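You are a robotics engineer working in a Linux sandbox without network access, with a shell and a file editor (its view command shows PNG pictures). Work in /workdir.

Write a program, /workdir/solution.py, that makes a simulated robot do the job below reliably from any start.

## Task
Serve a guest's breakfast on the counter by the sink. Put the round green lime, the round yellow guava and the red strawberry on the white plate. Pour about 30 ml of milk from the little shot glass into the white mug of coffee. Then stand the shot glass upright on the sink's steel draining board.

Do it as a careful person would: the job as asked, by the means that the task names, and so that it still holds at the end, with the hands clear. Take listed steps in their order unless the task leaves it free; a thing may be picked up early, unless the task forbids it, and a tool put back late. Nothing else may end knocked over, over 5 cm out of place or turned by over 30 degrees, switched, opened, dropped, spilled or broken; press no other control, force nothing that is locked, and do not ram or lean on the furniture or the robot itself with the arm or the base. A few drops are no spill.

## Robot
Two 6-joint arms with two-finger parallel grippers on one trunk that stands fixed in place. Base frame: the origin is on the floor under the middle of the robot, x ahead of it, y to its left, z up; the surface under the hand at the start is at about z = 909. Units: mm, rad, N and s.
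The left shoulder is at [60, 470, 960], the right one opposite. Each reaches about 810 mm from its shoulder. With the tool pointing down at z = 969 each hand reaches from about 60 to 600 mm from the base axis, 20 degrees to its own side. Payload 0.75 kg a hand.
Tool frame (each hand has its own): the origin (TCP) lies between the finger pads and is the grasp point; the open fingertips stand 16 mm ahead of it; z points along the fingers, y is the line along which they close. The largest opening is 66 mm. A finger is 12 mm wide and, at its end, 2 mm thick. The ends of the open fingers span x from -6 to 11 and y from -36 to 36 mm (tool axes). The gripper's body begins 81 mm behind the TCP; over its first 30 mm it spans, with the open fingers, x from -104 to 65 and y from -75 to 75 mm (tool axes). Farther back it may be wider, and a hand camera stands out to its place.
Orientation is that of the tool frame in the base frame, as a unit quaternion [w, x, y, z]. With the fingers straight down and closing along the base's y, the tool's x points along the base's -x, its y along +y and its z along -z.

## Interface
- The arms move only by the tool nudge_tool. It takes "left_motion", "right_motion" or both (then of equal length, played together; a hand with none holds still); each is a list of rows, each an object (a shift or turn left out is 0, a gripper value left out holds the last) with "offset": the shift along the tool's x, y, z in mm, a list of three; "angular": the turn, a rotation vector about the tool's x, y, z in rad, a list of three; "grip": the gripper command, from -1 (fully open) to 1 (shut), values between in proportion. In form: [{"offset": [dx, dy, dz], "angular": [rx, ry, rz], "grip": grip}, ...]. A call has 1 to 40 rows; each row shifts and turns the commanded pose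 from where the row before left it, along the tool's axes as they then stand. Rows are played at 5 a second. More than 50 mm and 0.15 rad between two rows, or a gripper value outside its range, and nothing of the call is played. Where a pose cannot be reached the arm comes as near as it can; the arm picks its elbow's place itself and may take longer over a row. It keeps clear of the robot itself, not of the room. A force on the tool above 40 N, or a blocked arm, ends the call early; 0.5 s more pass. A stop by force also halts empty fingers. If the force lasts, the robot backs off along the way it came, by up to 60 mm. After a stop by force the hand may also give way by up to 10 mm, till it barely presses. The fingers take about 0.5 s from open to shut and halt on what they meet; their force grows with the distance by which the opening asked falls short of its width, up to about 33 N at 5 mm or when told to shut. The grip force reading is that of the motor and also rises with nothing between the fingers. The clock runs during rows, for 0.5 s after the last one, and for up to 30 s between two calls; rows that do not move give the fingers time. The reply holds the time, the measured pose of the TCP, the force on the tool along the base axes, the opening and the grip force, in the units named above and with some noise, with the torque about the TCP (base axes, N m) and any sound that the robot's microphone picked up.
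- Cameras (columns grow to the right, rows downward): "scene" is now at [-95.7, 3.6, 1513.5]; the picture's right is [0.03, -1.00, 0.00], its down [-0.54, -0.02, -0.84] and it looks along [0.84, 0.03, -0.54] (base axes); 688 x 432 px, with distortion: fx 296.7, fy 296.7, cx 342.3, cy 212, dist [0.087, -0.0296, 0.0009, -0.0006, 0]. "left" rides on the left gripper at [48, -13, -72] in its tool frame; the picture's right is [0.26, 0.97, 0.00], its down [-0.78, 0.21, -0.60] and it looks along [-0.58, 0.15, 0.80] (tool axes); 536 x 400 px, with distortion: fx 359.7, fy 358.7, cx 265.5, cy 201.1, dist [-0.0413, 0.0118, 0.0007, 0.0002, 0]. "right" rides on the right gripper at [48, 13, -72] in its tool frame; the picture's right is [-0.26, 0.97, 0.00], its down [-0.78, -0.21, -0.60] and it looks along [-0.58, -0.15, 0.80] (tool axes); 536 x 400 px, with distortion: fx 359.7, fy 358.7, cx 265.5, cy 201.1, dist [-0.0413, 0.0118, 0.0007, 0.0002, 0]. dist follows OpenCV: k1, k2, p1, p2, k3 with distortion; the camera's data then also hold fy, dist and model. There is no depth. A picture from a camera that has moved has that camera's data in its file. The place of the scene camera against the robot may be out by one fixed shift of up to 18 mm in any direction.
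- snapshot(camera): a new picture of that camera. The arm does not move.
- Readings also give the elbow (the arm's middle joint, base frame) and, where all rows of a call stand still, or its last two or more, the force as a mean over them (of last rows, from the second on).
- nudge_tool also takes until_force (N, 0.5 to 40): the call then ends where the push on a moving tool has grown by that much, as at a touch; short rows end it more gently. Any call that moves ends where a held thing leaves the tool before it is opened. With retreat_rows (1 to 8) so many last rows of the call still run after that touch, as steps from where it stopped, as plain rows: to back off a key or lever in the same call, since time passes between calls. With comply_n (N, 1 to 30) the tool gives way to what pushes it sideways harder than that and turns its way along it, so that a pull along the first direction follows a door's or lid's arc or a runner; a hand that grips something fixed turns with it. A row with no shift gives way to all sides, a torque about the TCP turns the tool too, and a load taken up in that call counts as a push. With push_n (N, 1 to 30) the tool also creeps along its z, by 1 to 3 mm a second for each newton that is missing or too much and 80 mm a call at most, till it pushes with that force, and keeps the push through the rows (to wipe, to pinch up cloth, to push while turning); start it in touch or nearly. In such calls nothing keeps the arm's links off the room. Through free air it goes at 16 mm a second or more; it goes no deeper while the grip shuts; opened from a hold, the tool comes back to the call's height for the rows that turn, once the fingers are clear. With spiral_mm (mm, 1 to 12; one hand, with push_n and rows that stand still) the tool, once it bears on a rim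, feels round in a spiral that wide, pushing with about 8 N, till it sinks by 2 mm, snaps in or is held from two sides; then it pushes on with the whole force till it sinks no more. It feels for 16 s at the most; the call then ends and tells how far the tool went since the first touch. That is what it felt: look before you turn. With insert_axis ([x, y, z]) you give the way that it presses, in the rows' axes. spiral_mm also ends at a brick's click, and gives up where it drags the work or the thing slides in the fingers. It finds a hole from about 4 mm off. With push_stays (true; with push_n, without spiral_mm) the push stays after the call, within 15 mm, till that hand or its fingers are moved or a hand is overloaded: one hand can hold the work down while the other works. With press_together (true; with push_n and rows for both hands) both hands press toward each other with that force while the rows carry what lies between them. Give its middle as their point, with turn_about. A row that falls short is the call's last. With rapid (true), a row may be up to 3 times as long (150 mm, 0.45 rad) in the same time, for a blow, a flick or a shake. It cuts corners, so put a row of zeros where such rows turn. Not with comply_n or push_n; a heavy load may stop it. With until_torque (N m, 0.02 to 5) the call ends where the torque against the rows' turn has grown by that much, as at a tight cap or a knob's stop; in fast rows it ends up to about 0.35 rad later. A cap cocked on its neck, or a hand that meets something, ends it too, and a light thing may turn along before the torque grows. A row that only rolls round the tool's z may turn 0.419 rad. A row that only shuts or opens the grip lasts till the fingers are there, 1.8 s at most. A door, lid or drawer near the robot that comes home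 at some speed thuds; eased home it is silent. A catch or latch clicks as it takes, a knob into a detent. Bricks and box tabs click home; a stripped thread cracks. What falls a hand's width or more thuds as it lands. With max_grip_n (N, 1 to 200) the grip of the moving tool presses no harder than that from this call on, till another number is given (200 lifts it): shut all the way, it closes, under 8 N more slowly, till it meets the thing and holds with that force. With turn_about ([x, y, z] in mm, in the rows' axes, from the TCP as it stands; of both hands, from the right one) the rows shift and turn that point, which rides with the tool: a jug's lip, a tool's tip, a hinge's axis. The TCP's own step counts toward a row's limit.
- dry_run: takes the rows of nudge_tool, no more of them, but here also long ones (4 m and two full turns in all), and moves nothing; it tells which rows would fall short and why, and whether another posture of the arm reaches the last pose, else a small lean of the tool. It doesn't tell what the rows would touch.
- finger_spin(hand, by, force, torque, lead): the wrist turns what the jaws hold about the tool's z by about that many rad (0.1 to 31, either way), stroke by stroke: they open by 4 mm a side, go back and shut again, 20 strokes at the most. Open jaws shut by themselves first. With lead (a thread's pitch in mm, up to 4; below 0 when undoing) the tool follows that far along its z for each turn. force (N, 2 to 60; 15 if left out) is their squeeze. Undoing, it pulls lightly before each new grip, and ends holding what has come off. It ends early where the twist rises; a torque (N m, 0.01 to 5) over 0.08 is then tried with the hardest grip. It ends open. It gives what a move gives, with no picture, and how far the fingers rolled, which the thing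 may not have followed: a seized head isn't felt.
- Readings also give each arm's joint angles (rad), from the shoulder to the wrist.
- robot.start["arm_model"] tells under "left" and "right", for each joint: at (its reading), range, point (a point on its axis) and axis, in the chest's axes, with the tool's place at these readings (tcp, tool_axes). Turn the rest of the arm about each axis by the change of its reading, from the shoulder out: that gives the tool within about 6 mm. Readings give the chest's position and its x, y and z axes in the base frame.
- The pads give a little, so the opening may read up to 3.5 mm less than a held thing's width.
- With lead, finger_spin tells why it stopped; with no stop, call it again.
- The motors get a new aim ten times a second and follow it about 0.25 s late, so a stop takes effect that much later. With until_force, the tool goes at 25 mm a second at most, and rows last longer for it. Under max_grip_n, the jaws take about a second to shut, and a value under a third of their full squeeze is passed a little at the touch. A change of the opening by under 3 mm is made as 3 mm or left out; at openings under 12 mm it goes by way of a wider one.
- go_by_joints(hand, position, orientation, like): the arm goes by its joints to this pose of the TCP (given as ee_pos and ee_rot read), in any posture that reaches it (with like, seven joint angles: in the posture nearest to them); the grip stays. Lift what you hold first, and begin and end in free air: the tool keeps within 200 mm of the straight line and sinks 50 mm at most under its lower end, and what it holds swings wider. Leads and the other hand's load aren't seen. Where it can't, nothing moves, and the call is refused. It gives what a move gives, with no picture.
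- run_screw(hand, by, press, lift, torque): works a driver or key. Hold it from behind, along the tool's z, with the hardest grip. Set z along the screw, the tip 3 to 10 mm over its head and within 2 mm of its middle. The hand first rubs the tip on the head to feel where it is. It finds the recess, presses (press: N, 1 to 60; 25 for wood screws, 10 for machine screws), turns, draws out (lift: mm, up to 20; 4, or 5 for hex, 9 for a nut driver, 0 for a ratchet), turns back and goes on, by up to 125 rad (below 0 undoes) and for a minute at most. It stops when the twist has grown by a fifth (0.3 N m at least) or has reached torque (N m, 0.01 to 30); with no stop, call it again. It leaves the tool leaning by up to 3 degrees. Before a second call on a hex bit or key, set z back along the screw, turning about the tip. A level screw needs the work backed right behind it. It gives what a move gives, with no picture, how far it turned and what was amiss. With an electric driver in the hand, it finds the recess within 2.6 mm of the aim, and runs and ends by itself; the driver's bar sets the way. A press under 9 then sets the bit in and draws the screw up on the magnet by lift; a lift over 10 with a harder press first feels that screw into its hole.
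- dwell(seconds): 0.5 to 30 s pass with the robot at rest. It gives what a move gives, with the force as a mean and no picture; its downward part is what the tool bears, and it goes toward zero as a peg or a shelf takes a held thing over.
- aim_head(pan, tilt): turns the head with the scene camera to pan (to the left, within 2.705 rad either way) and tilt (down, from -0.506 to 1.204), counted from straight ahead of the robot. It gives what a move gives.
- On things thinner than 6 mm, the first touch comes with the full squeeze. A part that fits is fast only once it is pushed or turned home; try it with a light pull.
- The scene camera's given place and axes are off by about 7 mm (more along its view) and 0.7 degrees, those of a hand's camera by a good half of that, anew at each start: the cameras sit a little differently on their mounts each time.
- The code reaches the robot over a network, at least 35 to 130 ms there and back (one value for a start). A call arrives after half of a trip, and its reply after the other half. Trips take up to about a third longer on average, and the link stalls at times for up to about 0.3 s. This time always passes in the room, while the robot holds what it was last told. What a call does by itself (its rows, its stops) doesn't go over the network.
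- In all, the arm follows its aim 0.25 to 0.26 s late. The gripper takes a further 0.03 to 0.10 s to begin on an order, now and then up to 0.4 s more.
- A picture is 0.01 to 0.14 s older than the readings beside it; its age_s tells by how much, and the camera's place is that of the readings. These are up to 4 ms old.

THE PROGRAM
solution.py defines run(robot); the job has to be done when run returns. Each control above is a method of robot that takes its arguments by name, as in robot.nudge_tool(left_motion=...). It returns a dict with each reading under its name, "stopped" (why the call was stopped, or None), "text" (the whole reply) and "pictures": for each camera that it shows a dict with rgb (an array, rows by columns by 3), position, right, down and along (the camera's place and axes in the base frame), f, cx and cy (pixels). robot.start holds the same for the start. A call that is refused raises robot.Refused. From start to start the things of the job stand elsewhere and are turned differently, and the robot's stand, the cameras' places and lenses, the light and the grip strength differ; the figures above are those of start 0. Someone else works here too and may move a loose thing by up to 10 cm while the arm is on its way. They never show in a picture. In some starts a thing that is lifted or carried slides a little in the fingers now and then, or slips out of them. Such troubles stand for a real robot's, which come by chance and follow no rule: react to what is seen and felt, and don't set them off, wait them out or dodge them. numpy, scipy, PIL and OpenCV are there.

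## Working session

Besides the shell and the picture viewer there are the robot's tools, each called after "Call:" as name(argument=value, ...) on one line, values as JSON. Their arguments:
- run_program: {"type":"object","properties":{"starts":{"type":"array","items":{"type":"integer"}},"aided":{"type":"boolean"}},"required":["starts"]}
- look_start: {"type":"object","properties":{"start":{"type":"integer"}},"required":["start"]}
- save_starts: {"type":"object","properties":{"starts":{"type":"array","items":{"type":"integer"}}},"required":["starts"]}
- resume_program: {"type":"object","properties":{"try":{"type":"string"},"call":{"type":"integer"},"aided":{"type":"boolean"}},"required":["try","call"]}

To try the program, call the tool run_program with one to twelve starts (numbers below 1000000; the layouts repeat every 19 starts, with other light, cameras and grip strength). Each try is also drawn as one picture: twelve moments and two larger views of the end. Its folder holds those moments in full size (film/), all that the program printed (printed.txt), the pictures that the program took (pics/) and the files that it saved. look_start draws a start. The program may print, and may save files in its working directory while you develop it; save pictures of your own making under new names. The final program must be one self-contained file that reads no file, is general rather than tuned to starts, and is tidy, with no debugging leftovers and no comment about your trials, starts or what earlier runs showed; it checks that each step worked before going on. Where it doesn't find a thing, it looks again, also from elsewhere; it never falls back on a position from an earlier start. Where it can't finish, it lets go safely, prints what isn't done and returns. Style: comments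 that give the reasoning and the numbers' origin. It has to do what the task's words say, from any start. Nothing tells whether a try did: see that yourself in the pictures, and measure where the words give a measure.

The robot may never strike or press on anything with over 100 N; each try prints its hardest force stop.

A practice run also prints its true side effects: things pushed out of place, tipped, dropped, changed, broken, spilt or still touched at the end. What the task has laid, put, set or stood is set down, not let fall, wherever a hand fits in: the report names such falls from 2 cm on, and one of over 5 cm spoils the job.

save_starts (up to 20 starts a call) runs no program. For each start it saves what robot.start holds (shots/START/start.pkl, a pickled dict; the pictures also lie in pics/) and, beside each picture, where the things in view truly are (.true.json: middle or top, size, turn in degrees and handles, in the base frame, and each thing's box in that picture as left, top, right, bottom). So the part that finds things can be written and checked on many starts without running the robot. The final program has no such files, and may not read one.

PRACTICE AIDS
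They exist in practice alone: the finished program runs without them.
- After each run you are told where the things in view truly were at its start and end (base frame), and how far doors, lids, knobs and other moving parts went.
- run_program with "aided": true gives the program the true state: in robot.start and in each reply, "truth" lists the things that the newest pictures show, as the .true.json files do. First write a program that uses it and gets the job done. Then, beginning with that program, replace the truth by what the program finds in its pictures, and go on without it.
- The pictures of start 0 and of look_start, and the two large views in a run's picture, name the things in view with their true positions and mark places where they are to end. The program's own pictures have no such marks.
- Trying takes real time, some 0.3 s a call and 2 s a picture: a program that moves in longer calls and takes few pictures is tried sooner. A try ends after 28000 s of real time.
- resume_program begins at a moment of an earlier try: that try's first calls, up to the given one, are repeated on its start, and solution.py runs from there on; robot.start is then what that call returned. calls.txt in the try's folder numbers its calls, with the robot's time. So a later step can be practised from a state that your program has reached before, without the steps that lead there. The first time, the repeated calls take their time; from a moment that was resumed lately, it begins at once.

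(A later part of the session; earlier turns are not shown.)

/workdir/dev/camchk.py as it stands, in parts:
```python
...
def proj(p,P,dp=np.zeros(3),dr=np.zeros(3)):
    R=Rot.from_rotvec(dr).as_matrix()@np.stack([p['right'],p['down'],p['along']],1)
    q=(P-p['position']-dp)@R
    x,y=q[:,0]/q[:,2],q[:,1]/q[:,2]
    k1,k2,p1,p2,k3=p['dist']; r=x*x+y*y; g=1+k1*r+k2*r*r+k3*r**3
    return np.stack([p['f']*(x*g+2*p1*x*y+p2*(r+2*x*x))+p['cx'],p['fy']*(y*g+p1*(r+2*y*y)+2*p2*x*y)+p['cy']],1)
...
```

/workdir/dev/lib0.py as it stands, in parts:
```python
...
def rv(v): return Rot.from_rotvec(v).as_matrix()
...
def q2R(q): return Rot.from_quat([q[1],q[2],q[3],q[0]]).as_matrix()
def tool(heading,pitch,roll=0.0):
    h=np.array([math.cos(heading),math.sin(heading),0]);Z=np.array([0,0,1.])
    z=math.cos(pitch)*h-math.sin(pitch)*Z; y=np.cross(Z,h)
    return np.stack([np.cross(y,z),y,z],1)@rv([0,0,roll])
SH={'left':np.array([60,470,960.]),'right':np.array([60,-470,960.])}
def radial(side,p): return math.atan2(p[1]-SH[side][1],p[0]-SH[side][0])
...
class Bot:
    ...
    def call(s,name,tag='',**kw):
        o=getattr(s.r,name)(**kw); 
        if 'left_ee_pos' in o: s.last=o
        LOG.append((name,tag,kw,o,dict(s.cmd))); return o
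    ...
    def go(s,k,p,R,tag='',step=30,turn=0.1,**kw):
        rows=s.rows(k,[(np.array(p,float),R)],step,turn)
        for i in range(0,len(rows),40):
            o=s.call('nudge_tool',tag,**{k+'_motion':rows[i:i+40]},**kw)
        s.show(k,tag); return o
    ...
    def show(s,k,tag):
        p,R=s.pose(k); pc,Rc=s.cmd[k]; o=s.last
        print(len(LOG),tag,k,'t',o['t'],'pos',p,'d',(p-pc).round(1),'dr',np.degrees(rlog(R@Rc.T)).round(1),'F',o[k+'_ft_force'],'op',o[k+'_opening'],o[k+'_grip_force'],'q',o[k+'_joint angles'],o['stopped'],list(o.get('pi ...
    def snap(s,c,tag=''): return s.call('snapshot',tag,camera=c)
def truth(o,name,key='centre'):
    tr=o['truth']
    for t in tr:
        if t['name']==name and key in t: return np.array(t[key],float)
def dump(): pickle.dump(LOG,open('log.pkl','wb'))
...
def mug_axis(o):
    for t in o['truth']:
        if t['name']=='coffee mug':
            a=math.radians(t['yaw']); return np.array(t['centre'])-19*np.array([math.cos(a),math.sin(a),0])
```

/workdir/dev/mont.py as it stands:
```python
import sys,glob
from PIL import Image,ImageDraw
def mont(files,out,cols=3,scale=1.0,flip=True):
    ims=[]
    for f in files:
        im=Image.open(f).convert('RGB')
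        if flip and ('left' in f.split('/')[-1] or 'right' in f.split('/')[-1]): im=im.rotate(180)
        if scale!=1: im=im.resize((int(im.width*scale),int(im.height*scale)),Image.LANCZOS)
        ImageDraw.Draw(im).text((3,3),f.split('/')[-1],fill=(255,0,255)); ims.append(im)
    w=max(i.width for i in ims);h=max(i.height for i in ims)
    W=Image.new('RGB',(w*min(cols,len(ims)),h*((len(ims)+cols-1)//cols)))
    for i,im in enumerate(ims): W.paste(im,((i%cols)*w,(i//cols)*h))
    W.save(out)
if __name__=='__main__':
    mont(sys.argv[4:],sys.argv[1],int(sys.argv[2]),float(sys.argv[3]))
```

View /workdir/pics/a.png

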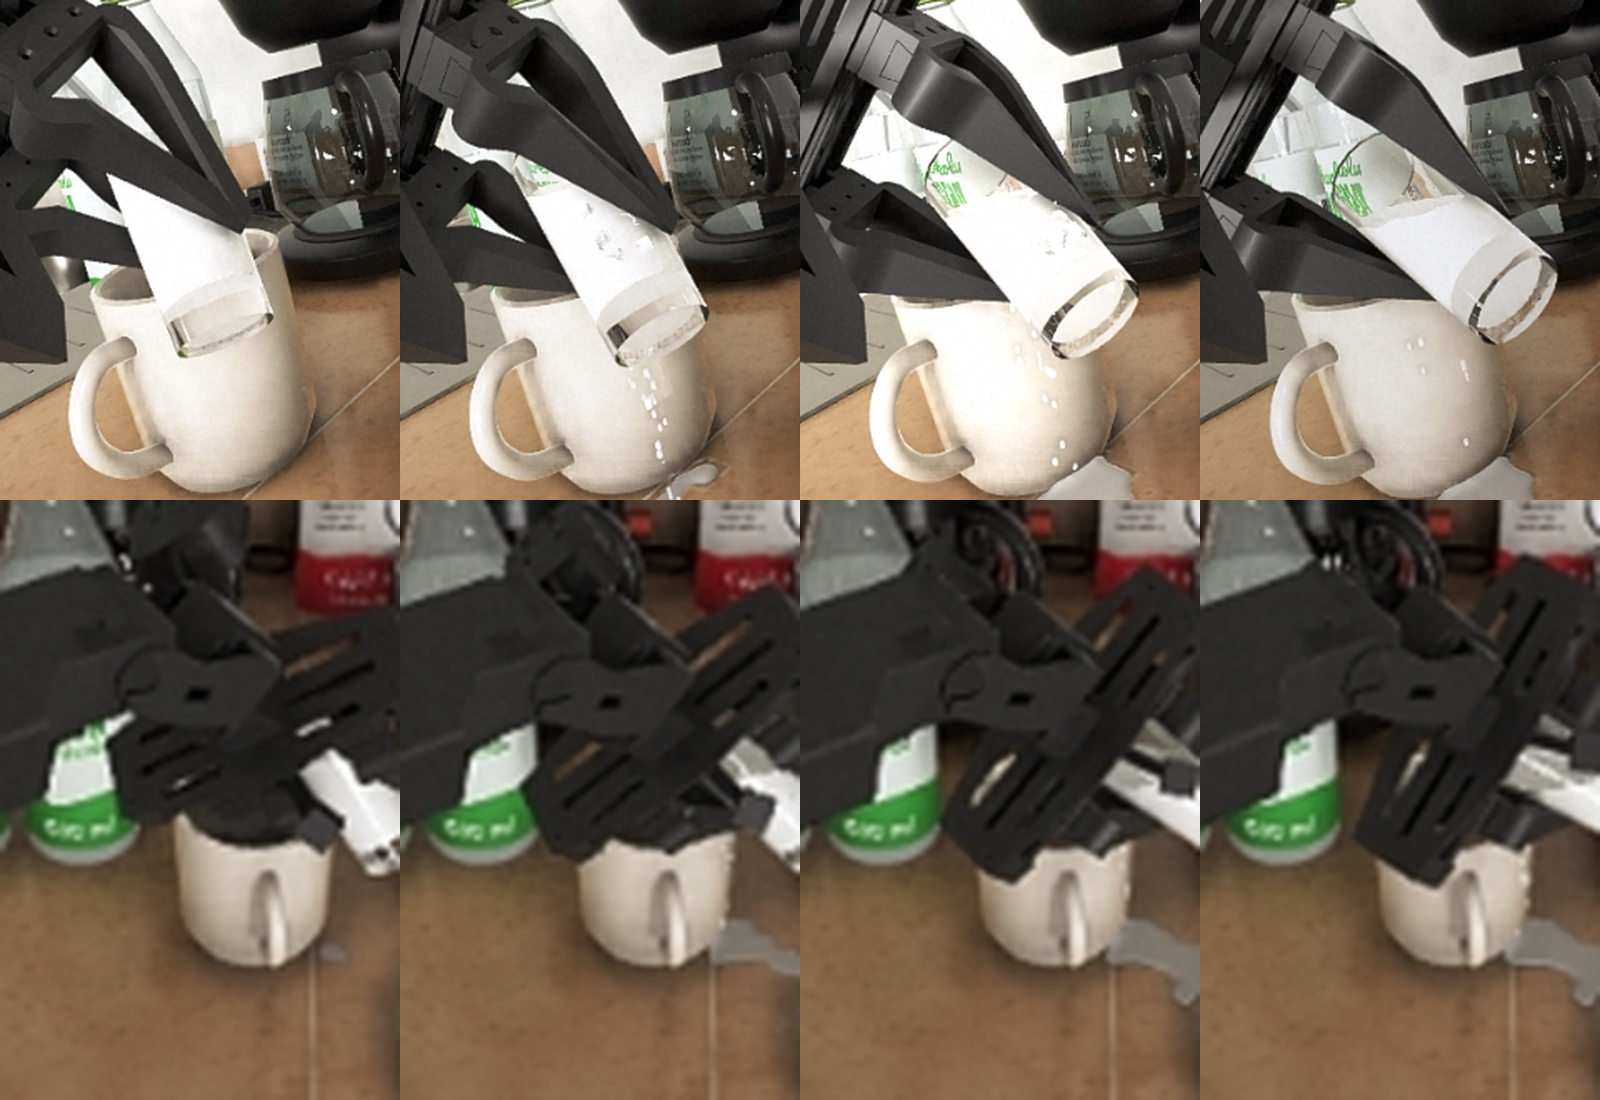

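```bash
cd /workdir; cat >> dev/lib0.py <<'E'
from scipy.optimize import brentq
def pourpose(M,ug,top,hd,pw,th,sgn,short=14,gap=14):
    Z=np.array([0,0,1.]); R0=tool(hd,pw)
    f=lambda phi: math.acos(min(1,(R0@rv([0,0,sgn*phi])@ug)[2]))-th
    phi=0 if f(0)>=0 else brentq(f,0,3.0)
    Rr=R0@rv([0,0,sgn*phi]); u=Rr@ug; th=math.acos(min(1,u[2])); t=u*[1,1,0]
    t=t/np.linalg.norm(t) if th>0.05 else np.array([math.cos(hd),math.sin(hd),0])
    d=t*math.cos(th)-Z*math.sin(th)
    hgt=min(80*math.cos(th)+gap,((40-short)*math.cos(th)+gap)/max(math.sin(th),.01))
    lip=np.array([M[0],M[1],1011+hgt])-short*t
    return lip-top*u-20*d,Rr
def resume(b,tr,n):
    L=pickle.load(open(f'/workdir/runs/{tr}/log.pkl','rb')); b.cmd=dict(L[n-1][4]); return L
E
cat > dev/e3.py <<'E'
def run(robot):
    b=Bot(robot); st=robot.start; Z=np.array([0,0,1.]); D=math.radians
    try:
        L=resume(b,'003_start0',22); b.show('left','res')
        M=mug_axis(st); o=L[16][3]; ug=q2R(o['left_ee_rot']).T@Z; top=1003-o['left_ee_pos'][2]
        hd=radial('left',M)
        b.go('right',[420,-130,1045],tool(D(70),D(45)),'peek')
        def pose(th): return pourpose(M,ug,top,hd,D(min(62,45+th*0.9)),D(th),+1,short=5)
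        def path(a,c,n):
            rows=b.rows('left',[pose(x) for x in np.linspace(a,c,n+1)[1:]],turn=0.149)
            b.call('nudge_tool',f'th{c}',left_motion=rows); b.show('left',f'th{c} rows {len(rows)}')
        path(0,25,10); b.snap('right'); b.snap('left')
        prev=25
        for a in (35,40,45,50,55,60,65,70):
            path(prev,a,2); prev=a
            b.snap('right',f'th{a}')
        b.call('dwell',seconds=1.5); b.snap('right'); b.snap('left'); b.snap('scene')
    finally: dump()
E
cat dev/lib0.py dev/e3.py > solution.py
```

```text
(no output)
```

Call:
resume_program(try="003_start0", call=22, aided=true)

```text
start 0: the program ran to its end; ended at 40 s after 24 calls; force stops 0; side effects: shot tipped; spilled 4 ml or g; shot is still touched; something was spilt; picture: runs/004_start0/film.png
truly, at the start (base frame, mm): strawberry middle [334.0, -424.0, 937.0], turned -126.0 degrees; side plate top [390.0, -150.0, 931.0], turned -90.0 degrees; guava middle [405.0, -453.0, 946.0], turned -74.0 degrees; lime middle [399.0, -297.0, 944.0], turned 75.0 degrees; shot glass middle [426.0, 158.0, 963.0], turned 91.0 degrees; coffee mug middle [468.0, 18.0, 967.0], turned -170.0 degrees; draining board top [460.0, 285.0, 923.0], turned -90.0 degrees; side plate middle [390.0, -150.0, 935.0], turned -90.0 degrees; small plate dial middle [522.0, -205.0, 974.0], turned to 0.0 degrees (shut 0.0, open 240.0); lid middle [555.0, 197.0, 1158.0], turned -115.0 degrees; water bottle middle [555.0, 197.0, 1043.0], turned -115.0 degrees; large plate dial middle [522.0, -415.0, 974.0], turned to 0.0 degrees (shut 0.0, open 240.0); lid middle [562.0, 122.0, 1158.0], turned -85.0 degrees; tap spout middle [737.0, 546.0, 1097.0], turned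 to 0.0 degrees (shut -60.0, open 45.0)
truly, at the end (base frame, mm): strawberry middle [334.0, -424.0, 937.0], turned -126.0 degrees; side plate top [390.0, -150.0, 931.0], turned -90.0 degrees; guava middle [405.0, -453.0, 946.0], turned -74.0 degrees; lime middle [399.0, -297.0, 944.0], turned 75.0 degrees; shot glass middle [531.0, 32.0, 1043.0], turned -45.0 degrees; coffee mug middle [468.0, 20.0, 967.0], turned -171.0 degrees; draining board top [460.0, 285.0, 923.0], turned -90.0 degrees; water bottle middle [562.0, 122.0, 1043.0], turned -85.0 degrees; side plate middle [390.0, -150.0, 935.0], turned -90.0 degrees; water bottle middle [555.0, 197.0, 1043.0], turned -115.0 degrees; coffee jug middle [707.0, 98.0, 1013.0], turned -128.0 degrees; lid middle [555.0, 197.0, 1158.0], turned -115.0 degrees; coffee maker middle [759.0, 115.0, 1065.0], turned -90.0 degrees; hot plate middle [640.0, -300.0, 957.0], turned -90.0 degrees; coffee maker lid middle [765.0, 115.0, 1211.0], turned to -0.0 degrees (shut 0.0, open 88.0); large plate dial middle [522.0, -415.0, 974.0], turned to 0.0 degrees (shut 0.0, open 240.0)
truly, parts that move: small plate dial turns from 0 (shut) to 240 (open) degrees: 0 at the start, 0 to 0 on the way, 0 at the end; large plate dial turns from 0 (shut) to 240 (open) degrees: 0 at the start, 0 to 0 on the way, 0 at the end; tap spout turns from -60 (shut) to 45 (open) degrees: 0 at the start, 0 to 0 on the way, 0 at the end; coffee maker lid turns from 0 (shut) to 88 (open) degrees: -0 at the start, -0 to -0 on the way, -0 at the end
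0 res left t 24.2 pos [ 461.9   -1.8 1064.6] d [-0.1  0.8 -4.7] dr [0.9 0.  0. ] F [-12.7, 16.9, -8.1] op 34.2 18.4 q [0.885, 0.436, 0.0, 1.131, -0.084, 0.806, 0.105] None []
1 peek right t 25.2 pos [ 418.5 -131.7 1045.8] d [-1.5 -1.7  0.8] dr [-0.3  0.   0.1] F [-13.6, -6.3, -5.2] op 66.1 0.0 q [0.586, 0.07, 0.0, 1.728, 0.639, 0.778, -0.97] None []
2 th25 rows 11 left t 28.0 pos [ 498.4   57.  1067.9] d [-1.4 -0.7 -4.6] dr [0.9 0.4 0.2] F [-19.5, 18.4, -12.2] op 33.1 17.2 q [0.749, 0.611, 0.0, 0.712, 0.019, 1.347, -0.642] None []
5 th35 rows 4 left t 29.5 pos [ 513.9   51.5 1060.9] d [-2.3 -0.5 -5.7] dr [0.8 0.3 0.3] F [-22.1, 17.4, -10.9] op 33.1 17.2 q [0.737, 0.705, 0.0, 0.565, 0.026, 1.398, -1.037] None []
7 th40 rows 2 left t 31.0 pos [ 521.1   48.1 1053.3] d [-0.8  0.4 -5.8] dr [0.9 0.1 0.1] F [3.9, -4.2, 5.1] op 32.7 18.5 q [0.733, 0.752, 0.0, 0.504, 0.028, 1.41, -1.23] None []
9 th45 rows 2 left t 32.0 pos [ 526.1   43.4 1049.9] d [-0.4  0.6 -3.9] dr [0.7 0.4 0.5] F [-17.2, 16.5, -9.8] op 32.7 18.2 q [0.733, 0.822, 0.0, 0.382, 0.026, 1.461, -1.41] None []
11 th50 rows 2 left t 33.1 pos [ 529.    38.4 1042.4] d [-1.1  1.3 -7.8] dr [0.8 0.4 0.5] F [3.2, -3.5, 3.0] op 32.7 18.4 q [0.737, 0.888, 0.0, 0.283, 0.024, 1.499, -1.604] None []
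13 th55 rows 2 left t 33.9 pos [ 529.1   38.3 1041. ] d [-3.4  7.8 -6.8] dr [-2.9  4.6 11.1] F [5.0, -4.0, 4.5] op 32.7 18.6 q [0.737, 0.888, 0.0, 0.286, 0.024, 1.497, -1.606] None []
15 th60 rows 2 left t 34.7 pos [ 528.9   36.6 1031.5] d [ -4.7  13.7 -14.7] dr [-5.6  8.1 20.1] F [9.8, -9.8, 3.3] op 32.7 18.4 q [0.738, 0.888, 0.0, 0.316, 0.023, 1.48, -1.662] None []
17 th65 rows 2 left t 35.8 pos [ 528.    35.6 1043.1] d [-5.  21.7 -2.2] dr [-8.4  9.6 24.7] F [-7.4, 8.0, -3.0] op 32.7 18.5 q [0.74, 0.902, 0.0, 0.255, 0.026, 1.508, -1.838] None []
19 th70 rows 4 left t 37.2 pos [ 526.5   31.4 1041.2] d [-2.5 29.4 -3.6] dr [-11.8  12.7  34. ] F [-4.3, 4.4, 0.6] op 32.7 18.9 q [0.749, 0.913, 0.0, 0.239, 0.019, 1.508, -2.026] None []
```

```bash
cd /workdir/runs/004_start0/pics; python3 - <<'E'
from PIL import Image
import glob
fs=sorted(glob.glob('*_right.png'))[-10:]
W=Image.new('RGB',(1600,800))
for i,f in enumerate(fs):
    W.paste(Image.open(f).rotate(180).crop((130,60,386,380)).resize((320,400),Image.LANCZOS),(i%5*320,i//5*400))
W.save('/workdir/pics/a.png')
E
grep -n "row\|short\|reach" ../printed.txt | head -3; python3 - <<'E'
import pickle
L=pickle.load(open('/workdir/runs/004_start0/log.pkl','rb'))
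print(L[12][3]['text'][:50],[ (k,v) for k,v in L[12][3].items() if 'left' not in k and 'right' not in k and k not in('truth','text')])
E
```

```text
3:2 th25 rows 11 left t 28.0 pos [ 498.4   57.  1067.9] d [-1.4 -0.7 -4.6] dr [0.9 0.4 0.2] F [-19.5, 18.4, -12.2] op 33.1 17.2 q [0.749, 0.611, 0.0, 0.712, 0.019, 1.347, -0.642] None []
4:5 th35 rows 4 left t 29.5 pos [ 513.9   51.5 1060.9] d [-2.3 -0.5 -5.7] dr [0.8 0.3 0.3] F [-22.1, 17.4, -10.9] op 33.1 17.2 q [0.737, 0.705, 0.0, 0.565, 0.026, 1.398, -1.037] None []
5:7 th40 rows 2 left t 31.0 pos [ 521.1   48.1 1053.3] d [-0.8  0.4 -5.8] dr [0.9 0.1 0.1] F [3.9, -4.2, 5.1] op 32.7 18.5 q [0.733, 0.752, 0.0, 0.504, 0.028, 1.41, -1.23] None []
t: 33.9
left_ee_pos: [529.1, 38.3, 1041.0]
left_ee [('stopped', None), ('t', 33.9), ('chest position', [0.0, -0.1, 960.0]), ('chest axes', [[1.0, 0.0, 0.0], [0.0, 1.0, 0.0], [0.0, 0.0, 1.0]]), ('head pan, tilt', [0.002, 0.75]), ('pictures', {})]
```

View /workdir/pics/a.png

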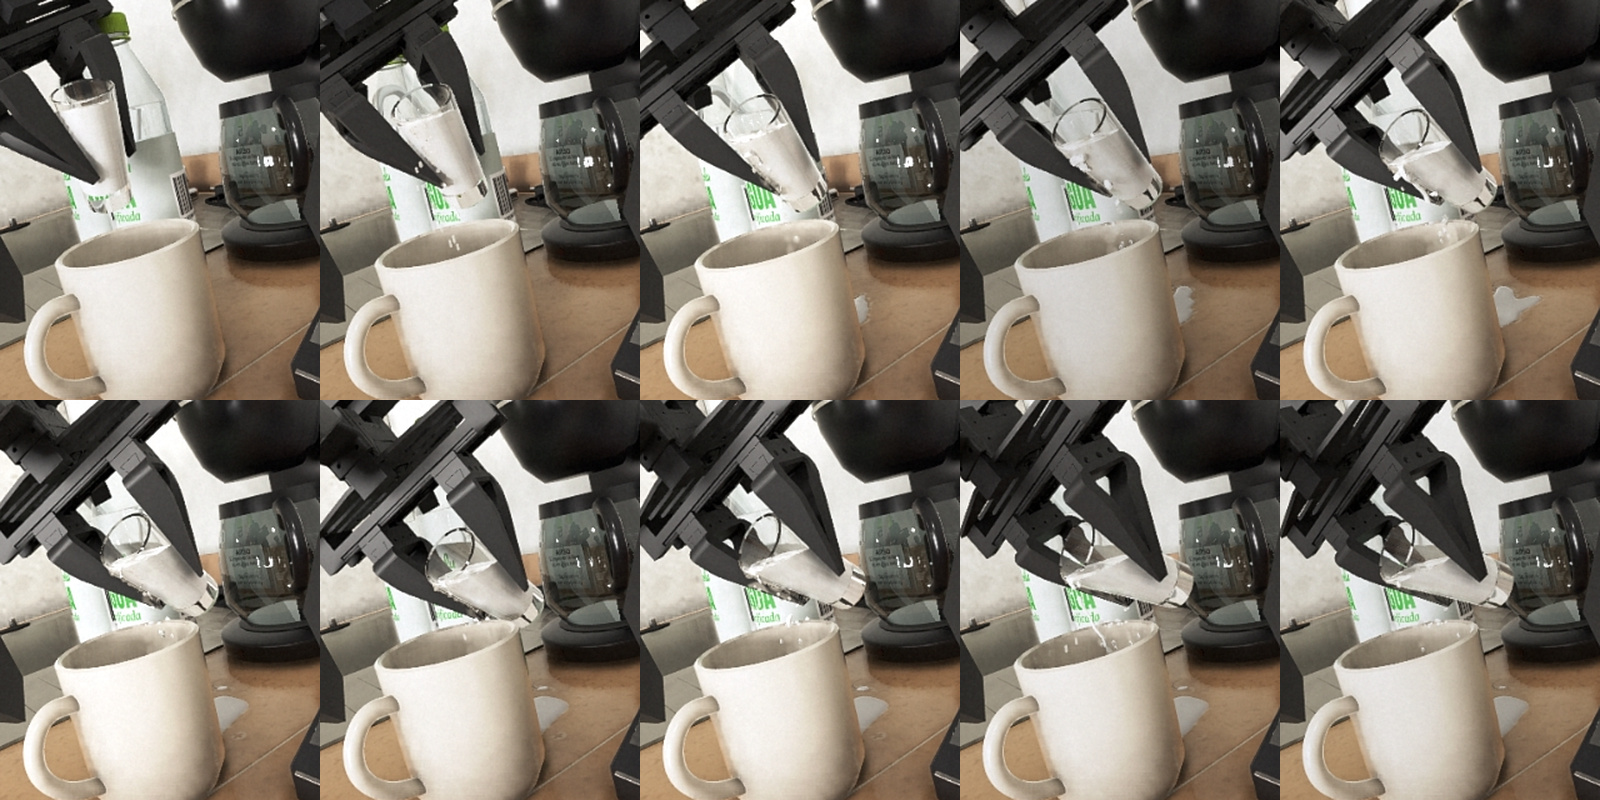

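```bash
cd /workdir; cat > dev/e4.py <<'E'
def run(robot):
    b=Bot(robot); st=robot.start; Z=np.array([0,0,1.]); D=math.radians
    try:
        L=resume(b,'003_start0',22)
        M=mug_axis(st); o=L[16][3]; ug=q2R(o['left_ee_rot']).T@Z; top=1003-o['left_ee_pos'][2]
        hd=radial('left',M)
        b.go('right',[420,-130,1045],tool(D(70),D(45)),'peek')
        def pose(th,up=0): 
            p,R=pourpose(M,ug,top,hd,D(min(PW,45+th*0.9)),D(th),+1,short=SHORT,gap=18); return p+up*Z,R
        def path(ths,up=0,turn=TURN):
            rows=b.rows('left',[pose(x,up) for x in ths],turn=turn,step=45)
            b.call('nudge_tool',f'th',left_motion=rows,rapid=turn>.15); b.show('left',f'th{ths[-1]} rows {len(rows)}'); print(truth(b.last,'shot glass'))
        path(np.linspace(0,22,10),turn=.149); b.snap('right')
        path(np.linspace(22,66,NR+1)[1:]); b.snap('right'); b.snap('left')
        b.call('dwell',seconds=.5); b.snap('right'); b.call('dwell',seconds=1); b.snap('right');b.snap('left')
        path([67.5,69,70]); b.snap('right'); b.call('dwell',seconds=.5); b.snap('right'); b.call('dwell',seconds=1.5); b.snap('right')
        path(np.linspace(70,20,NR+1)[1:],up=20); b.snap('right')
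        path(np.linspace(20,0,5)[1:],up=25,turn=.149); b.call('dwell',seconds=1.5); b.snap('right'); b.snap('left'); b.snap('scene')
    finally: dump()
E
(cat dev/lib0.py; echo "PW=50;SHORT=-8;TURN=0.149;NR=10"; cat dev/e4.py) > solution.py
cat > dev/crop.py <<'E'
from PIL import Image
import glob,sys
fs=sorted(glob.glob(f'/workdir/runs/{sys.argv[1]}/pics/*_right.png'))[-10:]
if len(sys.argv)>2: fs=fs[-int(sys.argv[2]):]
W=Image.new('RGB',(1600,400*((len(fs)+4)//5)))
for i,f in enumerate(fs):
    W.paste(Image.open(f).rotate(180).crop((130,80,386,400)).resize((320,400),Image.LANCZOS),(i%5*320,i//5*400))
W.save('/workdir/pics/a.png')
E
```

```text
(no output)
```

Call:
resume_program(try="003_start0", call=22, aided=true)

```text
start 0: the program ran to its end; ended at 45 s after 24 calls; force stops 0; side effects: shot is still touched; picture: runs/005_start0/film.png
truly, at the start (base frame, mm): strawberry middle [334.0, -424.0, 937.0], turned -126.0 degrees; side plate top [390.0, -150.0, 931.0], turned -90.0 degrees; guava middle [405.0, -453.0, 946.0], turned -74.0 degrees; lime middle [399.0, -297.0, 944.0], turned 75.0 degrees; shot glass middle [426.0, 158.0, 963.0], turned 91.0 degrees; coffee mug middle [468.0, 18.0, 967.0], turned -170.0 degrees; draining board top [460.0, 285.0, 923.0], turned -90.0 degrees; side plate middle [390.0, -150.0, 935.0], turned -90.0 degrees; small plate dial middle [522.0, -205.0, 974.0], turned to 0.0 degrees (shut 0.0, open 240.0); lid middle [555.0, 197.0, 1158.0], turned -115.0 degrees; water bottle middle [555.0, 197.0, 1043.0], turned -115.0 degrees; large plate dial middle [522.0, -415.0, 974.0], turned to 0.0 degrees (shut 0.0, open 240.0); lid middle [562.0, 122.0, 1158.0], turned -85.0 degrees; tap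 spout middle [737.0, 546.0, 1097.0], turned to 0.0 degrees (shut -60.0, open 45.0)
truly, at the end (base frame, mm): strawberry middle [334.0, -424.0, 937.0], turned -126.0 degrees; side plate top [390.0, -150.0, 931.0], turned -90.0 degrees; guava middle [405.0, -453.0, 946.0], turned -74.0 degrees; lime middle [399.0, -297.0, 944.0], turned 75.0 degrees; shot glass middle [477.0, 27.0, 1070.0], turned 82.0 degrees; coffee mug middle [468.0, 18.0, 967.0], turned -170.0 degrees; draining board top [460.0, 285.0, 923.0], turned -90.0 degrees; side plate middle [390.0, -150.0, 935.0], turned -90.0 degrees; water bottle middle [562.0, 122.0, 1043.0], turned -85.0 degrees; small plate dial middle [522.0, -205.0, 974.0], turned to 0.0 degrees (shut 0.0, open 240.0); lid middle [562.0, 122.0, 1158.0], turned -85.0 degrees; water bottle middle [555.0, 197.0, 1043.0], turned -115.0 degrees; lid middle [555.0, 197.0, 1158.0], turned -115.0 degrees; coffee jug middle [707.0, 98.0, 1013.0], turned -128.0 degrees; hot plate middle [640.0, -300.0, 957.0], turned -90.0 degrees; large plate dial middle [522.0, -415.0, 974.0], turned to 0.0 degrees (shut 0.0, open 240.0)
truly, parts that move: small plate dial turns from 0 (shut) to 240 (open) degrees: 0 at the start, 0 to 0 on the way, 0 at the end; large plate dial turns from 0 (shut) to 240 (open) degrees: 0 at the start, 0 to 0 on the way, 0 at the end; tap spout turns from -60 (shut) to 45 (open) degrees: 0 at the start, 0 to 0 on the way, 0 at the end; coffee maker lid turns from 0 (shut) to 88 (open) degrees: -0 at the start, -0 to -0 on the way, -0 at the end
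1 peek right t 25.2 pos [ 418.8 -131.7 1045.8] d [-1.2 -1.7  0.8] dr [-0.2 -0.2 -0.1] F [-13.2, -6.3, -5.2] op 66.1 0.0 q [0.588, 0.068, 0.0, 1.73, 0.634, 0.771, -0.965] None []
2 th22.0 rows 10 left t 27.9 pos [ 503.2   37.4 1071.9] d [-1.2 -0.6 -4.6] dr [ 0.7  0.1 -0. ] F [-16.6, 15.9, -9.6] op 33.8 19.6 q [0.766, 0.492, 0.0, 0.977, 0.024, 0.986, -0.63] None []
[ 503.   39. 1070.]
4 th66.0 rows 11 left t 30.9 pos [ 520.6   23.2 1050.5] d [ 0.   1.5 -4.8] dr [0.8 0.4 0.3] F [-18.2, 17.7, -9.1] op 33.8 19.9 q [0.763, 0.595, 0.0, 0.876, 0.026, 0.99, -1.946] None []
[ 524.   23. 1051.]
12 th70 rows 3 left t 34.9 pos [ 520.6   21.5 1048.1] d [ 0.5  2.8 -5.7] dr [0.9 0.4 0.3] F [-18.0, 18.0, -9.2] op 33.8 19.6 q [0.766, 0.602, 0.0, 0.871, 0.023, 0.99, -2.098] None []
[ 524.   20. 1049.]
18 th20.0 rows 14 left t 41.6 pos [ 507.1   35.4 1070. ] d [  4.1  -2.7 -26.3] dr [2.4 1.5 0. ] F [8.9, -8.2, -2.4] op 33.4 19.1 q [0.766, 0.543, 0.0, 0.885, 0.021, 1.066, -0.576] None []
[ 506.   37. 1068.]
20 th0.0 rows 5 left t 43.2 pos [ 480.4   26.9 1073.6] d [  2.1  -2.7 -23.7] dr [ 2.4  1.5 -0.1] F [17.6, -17.8, 6.0] op 33.4 19.2 q [0.815, 0.421, 0.0, 1.11, -0.012, 0.874, 0.002] None []
[ 477.   27. 1071.]
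```

```bash
cd /workdir; python3 dev/crop.py 005_start0 9
```

```text
(no output)
```

View /workdir/pics/a.png

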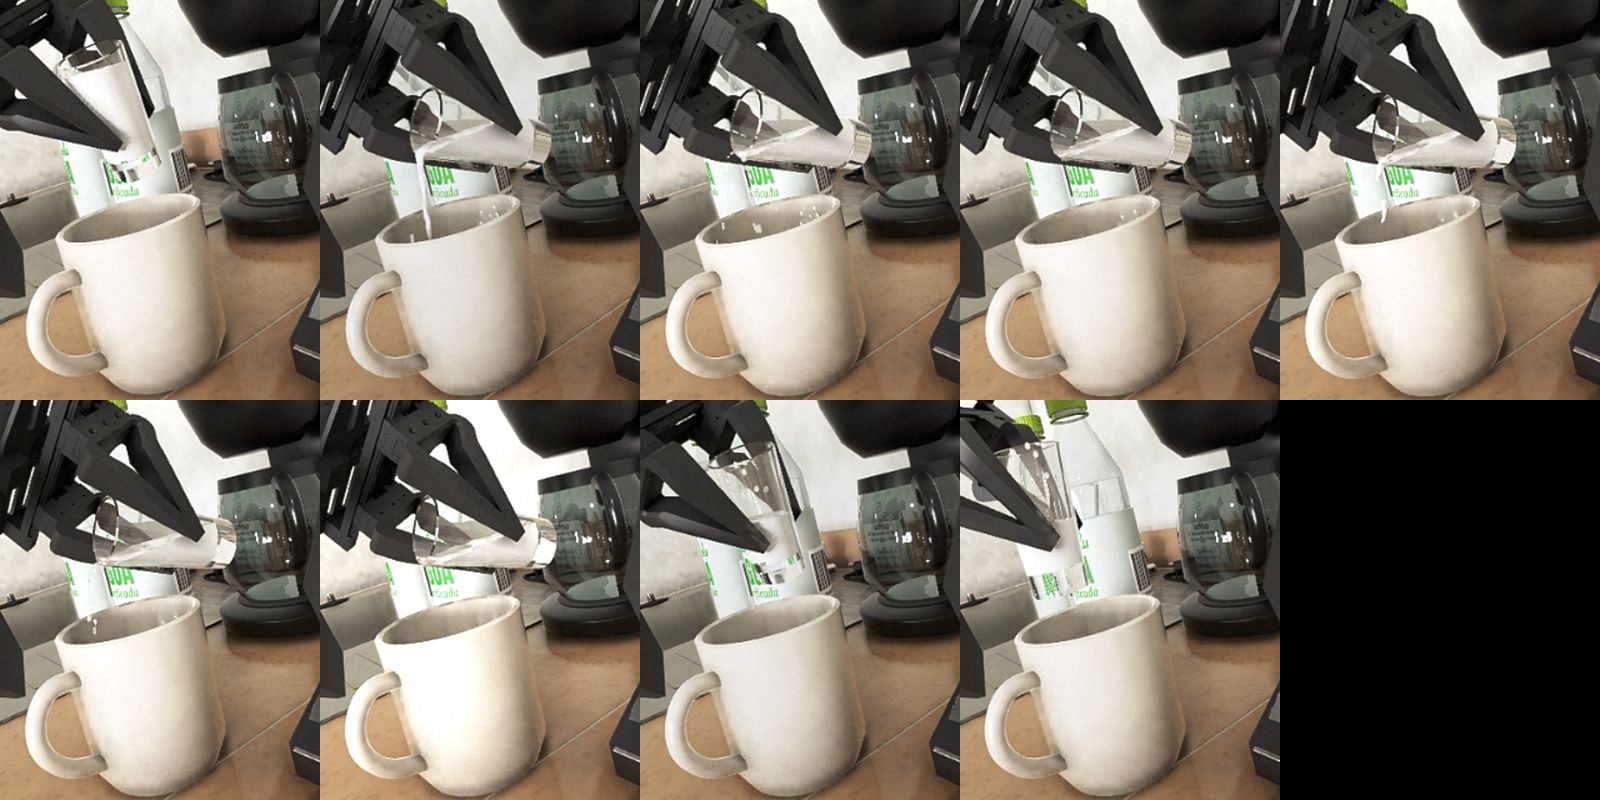

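```bash
cd /workdir/runs; python3 /workdir/dev/mont.py /workdir/pics/a.png 3 1 003_start0/pics/021_left.png 003_start0/pics/027_left.png 003_start0/pics/058_left.png $(ls 005_start0/pics/*_left.png | tail -3)
```

```text
(no output)
```

View /workdir/pics/a.png

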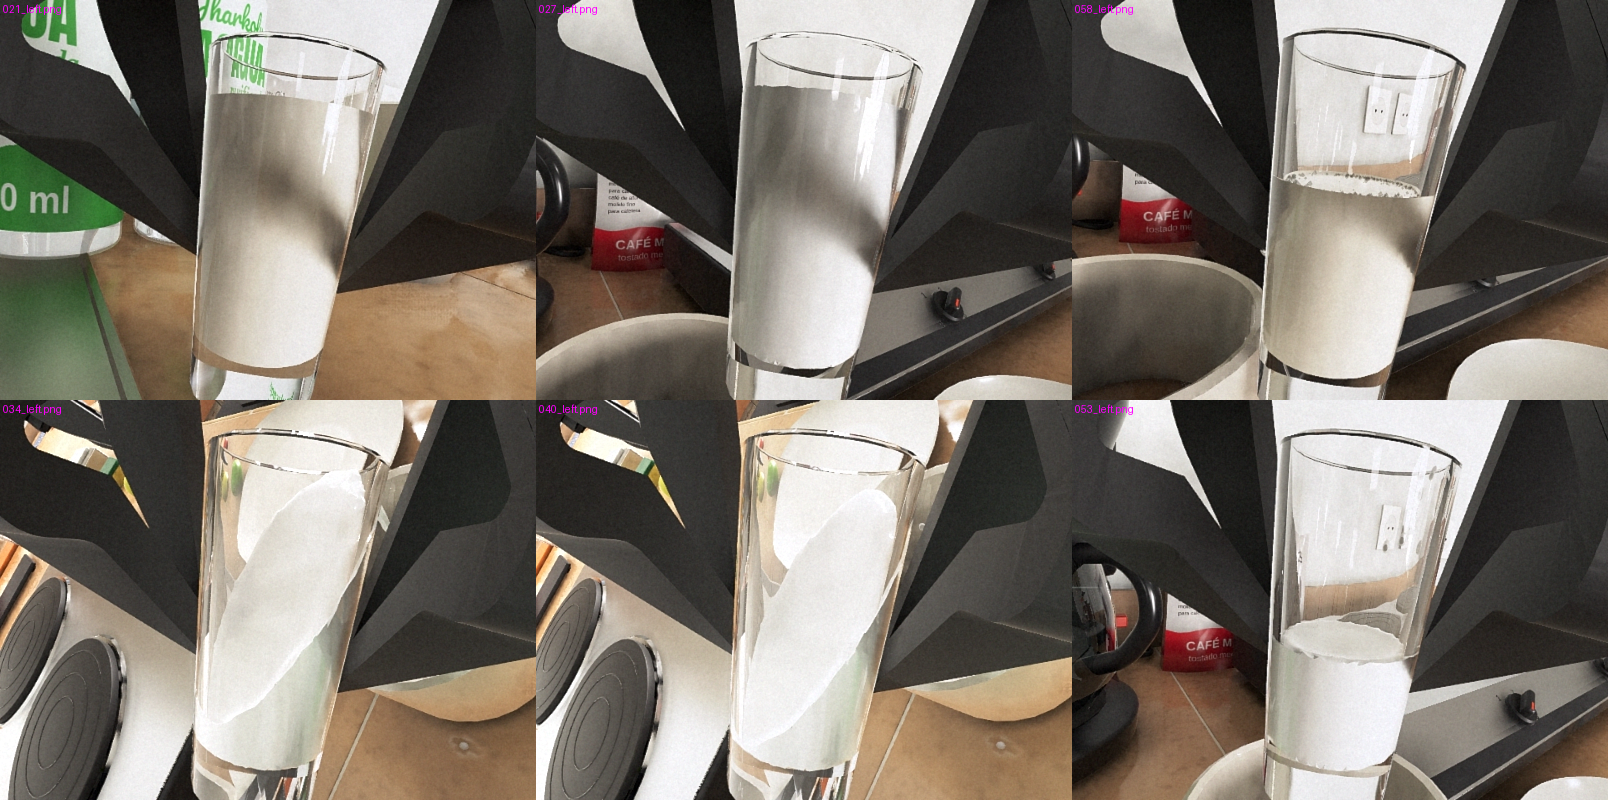

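```bash
cd /workdir; python3 - <<'E'
import cv2,numpy as np
out=[]
for side in('left','right'):
    ims=np.array([cv2.imread(f'shots/{s}/pics/000_{side}.png') for s in range(19)]).astype(float)
    m=ims.mean(0).astype(np.uint8)
    one=ims[7].astype(np.uint8)
    out.append(np.hstack([m,one,ims[16].astype(np.uint8)]))
cv2.imwrite('pics/a.png',np.vstack(out))
E
```

```text
(no output)
```

View /workdir/pics/a.png

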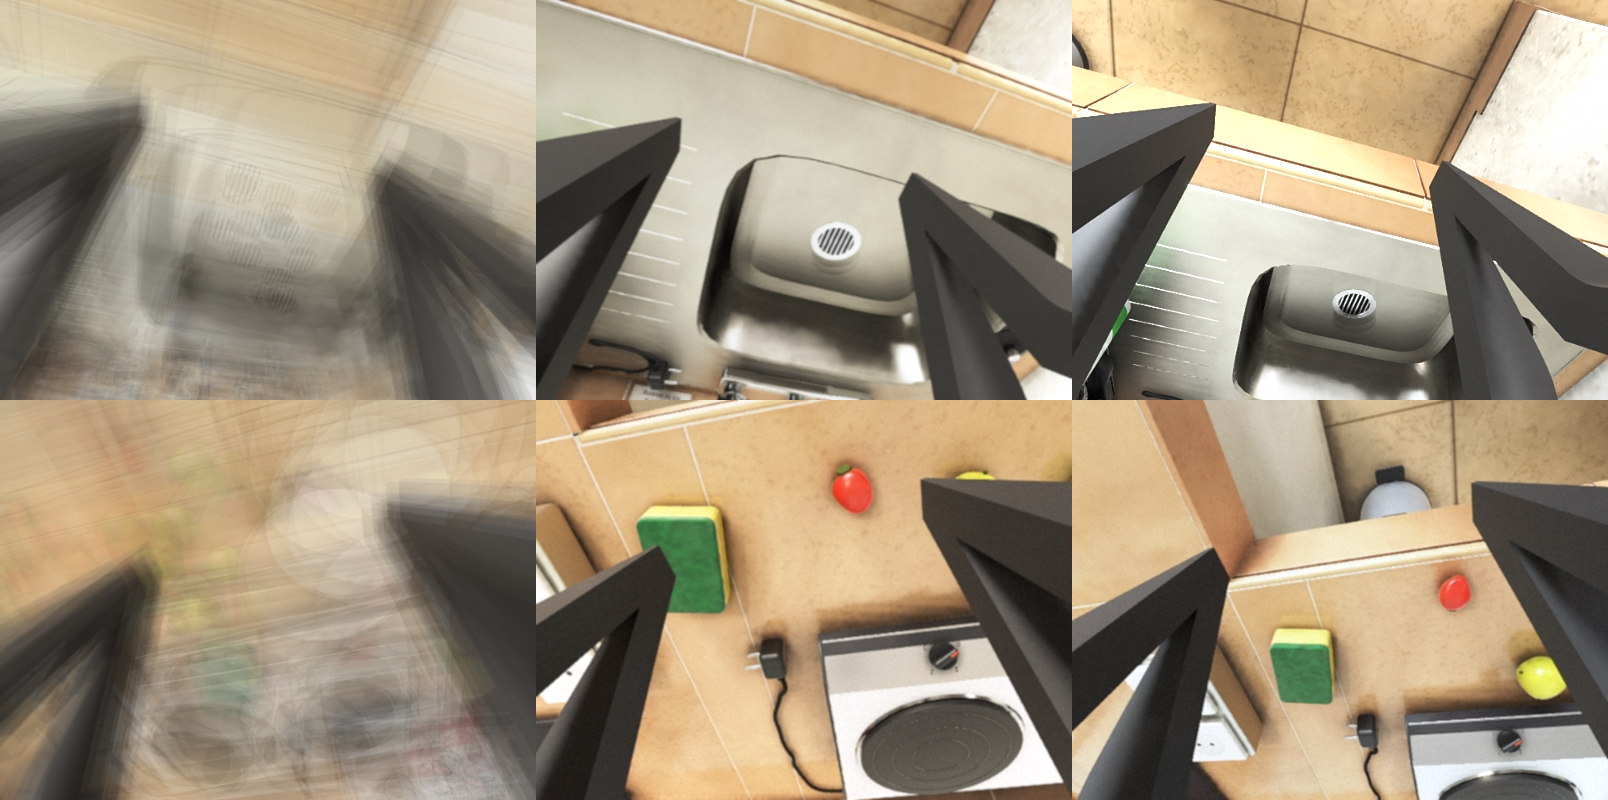

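```bash
cd /workdir; cat > dev/lag.py <<'E'
import pickle,sys,math,numpy as np
sys.path.insert(0,'dev')
from lib0 import *
L1,L2,L3,OFF=305.9,300.,200.,0.197
def ik(side,p,R):
    W=p-L3*R[:,2]-SH[side]; yaw=math.atan2(W[1],W[0]); r=math.hypot(W[0],W[1]); d=np.linalg.norm(W)
    bend=math.pi-math.acos(np.clip((L1*L1+L2*L2-d*d)/(2*L1*L2),-1,1))
    up=math.atan2(r,W[2])-math.acos(np.clip((L1*L1+d*d-L2*L2)/(2*L1*d),-1,1))
    F=rv([0,0,yaw])@rv([0,up+bend,0]); a,b,c=Rot.from_matrix(F.T@R).as_euler('ZYZ')
    return np.array([yaw,up-OFF,bend+OFF,a,b,c])
if __name__=='__main__':
  for f in sys.argv[1:]:
    L=pickle.load(open(f,'rb')); prev={}
    for name,tag,kw,o,cmd in L:
        if name!='nudge_tool': continue
        k='left' if 'left_motion' in kw else 'right'
        qc=ik(k,*cmd[k]); qr=ik(k,np.array(o[k+'_ee_pos']),q2R(o[k+'_ee_rot']))
        print(k[0],tag[:10].ljust(10),'move',np.degrees(qc-prev.get(k,qc)).round(0).astype(int),'lag',np.degrees(qr-qc).round(1),(qr-np.delete(o[k+'_joint angles'],2)*([-1,1,1,-1,1,-1] if k=='left' else 1)).round(2)[[1,2,4]].tolist()[0]); prev[k]=qc
E
python3 dev/lag.py runs/002_start0/log.pkl runs/003_start0/log.pkl | cut -c1-100
```

```text
l far        move [0 0 0 0 0 0] lag [-0.4  0.2 -0.4  0.7  0.8 -0.7] -0.0
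l mid        move [  0  13   8   0 -21   0] lag [-0.1 -0.  -0.7  1.2  0.5 -0.7] -0.0
l near       move [ 0  9  0  0 -9  0] lag [ 0.1 -0.2 -0.4  1.4  0.9 -0.6] -0.0
l zero       move [0 0 0 0 0 0] lag [ 0.2 -0.  -0.4  0.5  0.8  0.4] -0.0
l up3        move [0 0 0 0 1 0] lag [ 0.2  0.3 -0.   1.2  0.3 -0.5] -0.0
l up3        move [0 0 0 0 1 0] lag [ 0.1  0.6  0.1  1.6  0.3 -1. ] -0.0
l up3        move [0 0 0 0 1 0] lag [-0.   0.8  0.2  1.7  0.3 -1.2] -0.0
l dn3        move [ 0  0  0  0 -1  0] lag [ 0.1  0.6 -0.2  1.   0.6 -0.4] -0.0
l dn3        move [ 0  0  0  0 -1  0] lag [ 0.2  0.3 -0.3  0.6  0.5  0.1] -0.0
l dn3        move [ 0  0  0  0 -1  0] lag [ 0.1 -0.  -0.5  1.3  0.6 -0.7] -0.0
l y3         move [ 0  0  0 -1  0  1] lag [-0.3  0.4 -0.2  2.2  0.4 -1.8] -0.0
l y3         move [ 0  0  0 -1  0  2] lag [-0.3  0.7 -0.4  1.6  0.3 -1.3] -0.0
l y3         move [ 1  0  0 -1  0  2] lag [-0.3  1.  -0.3  1.7  0.1 -1.3] -0.0
l -y3        move [-1  0  0  1  0 -2] lag [ 0.1  0.6  0.1  1.3  0.2 -0.7] -0.0
l -y3        move [ 0  0  0  1  0 -2] lag [ 0.1  0.3  0.4  1.2  0.2 -0.6] -0.0
l -y3        move [ 0  0  0  1  0 -1] lag [ 0.1 -0.   0.6  1.6  0.1 -1. ] -0.0
r lime200_90 move [0 0 0 0 0 0] lag [ 0.1 -0.4 -0.5  0.2  0.2  0.4] -0.0
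r lime120_90 move [  0  -3  19   0 -16   0] lag [-0.2  1.1  0.   0.2  0.1 -0.1] -0.0
r lime60_90  move [  0   1  10   0 -11   0] lag [-0.2  0.   0.3  0.2  0.  -0.2] -0.0
r lime60_70  move [  0 -12  17   0 -25   0] lag [-0.2  1.3 -0.6  0.1  0.8 -0.2] -0.0
r lime60_50  move [  0  -9  16   0 -27   0] lag [-0.3  0.9 -0.4  0.8  0.8 -0.7] -0.0
r lime150_50 move [  0  -4 -14   0  18   0] lag [-0.1  0.8  1.1  0.2 -0.6 -0. ] -0.0
r peek       move [ 22  18 -18  15   7 -27] lag [-0.4 -0.4  0.6 -0.2 -0.2  0. ] -0.0
r peek       move [0 0 0 0 0 0] lag [ 0.1 -0.5  0.4 -0.2  0.5  0.5] -0.0
r peek       move [ -4 -18  61  24 -64 -33] lag [-0.   1.8 -1.1 -0.7  1.2  0.2] -0.0
l far        move [0 0 0 0 0 0] lag [-0.1  0.1 -0.4  0.5  0.7 -0.4] -0.0
l near       move [  0  22   8   0 -30   0] lag [ 0.  -0.3 -0.6  0.3  0.9  0.1] -0.0
l nearc      move [ 0  0  1  0 -1  0] lag [ 0.3 -0.3 -0.7  0.2  1.   0.4] -0.0
l near2      move [ 0  7 -6  0 -1  0] lag [-0.  -0.6  0.5  1.   0.9 -0.6] -0.0
l near3      move [ 0  5 -5  0  0  0] lag [ 0.1 -0.3  0.6  0.1  0.5  0.5] -0.0
l at         move [ 0  2 -2  0  0  0] lag [ 0.3 -0.3  0.7 -0.4  0.4  1. ] -0.0
l atc        move [ 0  0 -1  1  1 -1] lag [ 0.5 -0.3  0.6 -0.5  0.   1.3] -0.0
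l atc        move [ 0  0  0  1  0 -1] lag [ 0.4 -0.1  0.2 -0.3  0.3  1. ] -0.0
l grip       move [0 0 0 0 0 0] lag [ 0.1 -0.   0.1  1.   0.3 -0.4] -0.0
l up         move [  1  -7 -14  -2  21   2] lag [-0.3  1.5  0.8  0.7 -0.  -0.4] -0.0
l over       move [-10  28 -37   4   9  -6] lag [-0.1  0.3  0.2  0.7  0.3 -0.2] -0.0
l roll-40    move [ -1   3  -4   1   0 -42] lag [ 0.1  0.1 -0.4  0.4  0.9  0.4] -0.0
l roll-55    move [  0   1   0   0  -2 -15] lag [-0.   0.4 -0.1  0.5  0.9  0.2] -0.0
l roll-70    move [  0   2  -2   0   0 -15] lag [-0.2  0.3  0.2  0.7  0.5  0. ] -0.0
l roll-85    move [  0   1  -2   0   1 -14] lag [-0.3  0.2  0.4  0.7  0.4 -0.1] -0.0
l roll-95    move [ 0  1 -2  0  1 -9] lag [-0.3  0.1  0.8  0.9 -0.1 -0.2] -0.0
l roll0      move [ 1 -9  9 -1  0 96] lag [-0.7  2.7 -0.6  0.6  0.7 -0.9] -0.0
```

```bash
cd /workdir; cat > dev/ovl.py <<'E'
import pickle,sys,numpy as np,cv2
sys.path.insert(0,'dev')
from lib0 import *
from camchk import proj
def balls(w):
    B=[]
    for s in(-1,1):
        for x,y,z,r in((0,1,10,6),(0,3,-4,8),(8,6,-20,9),(15,10,-38,11),(22,14,-58,14),(18,14,-75,16)):
            for xs in({-x,x}): B.append((xs,s*(w/2+y),z,r))
    for y in(-55,-20,20,55):
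        for x in(-14,14): B.append((x,y,-100,21))
    B+=[(56,-13,-80,15),(-82,0,-105,30),(-50,0,-112,22),(0,0,-140,36),(0,0,-175,36)]
    return np.array(B,float)
ims=[]
for f,tags in(('003',('over','roll-55','roll-95')),):
    L=pickle.load(open(f'runs/{f}_start0/log.pkl','rb'))
    for name,tag,kw,o,cmd in L:
        if 'left_ee_pos' in o: last=o
        if name=='snapshot' and kw['camera']=='right' and tag in tags:
            p=o['pictures']['right']; im=np.ascontiguousarray(p['rgb'][...,::-1]).copy()
            im=np.clip(255*(im/255.)**.6,0,255).astype(np.uint8)
            B=balls(34); P=B[:,:3]@q2R(last['left_ee_rot']).T+last['left_ee_pos']
            u=proj(p,P)+[14,-25]; d=(P-p['position'])@p['along']
            for q,r,dd in zip(u,B[:,3],d): cv2.circle(im,tuple(map(int,q)),int(360*r/dd),(255,0,255),1)
            ims.append(im[::-1,::-1])
cv2.imwrite('pics/a.png',np.hstack(ims))
E
python3 dev/ovl.py
```

```text
(no output)
```

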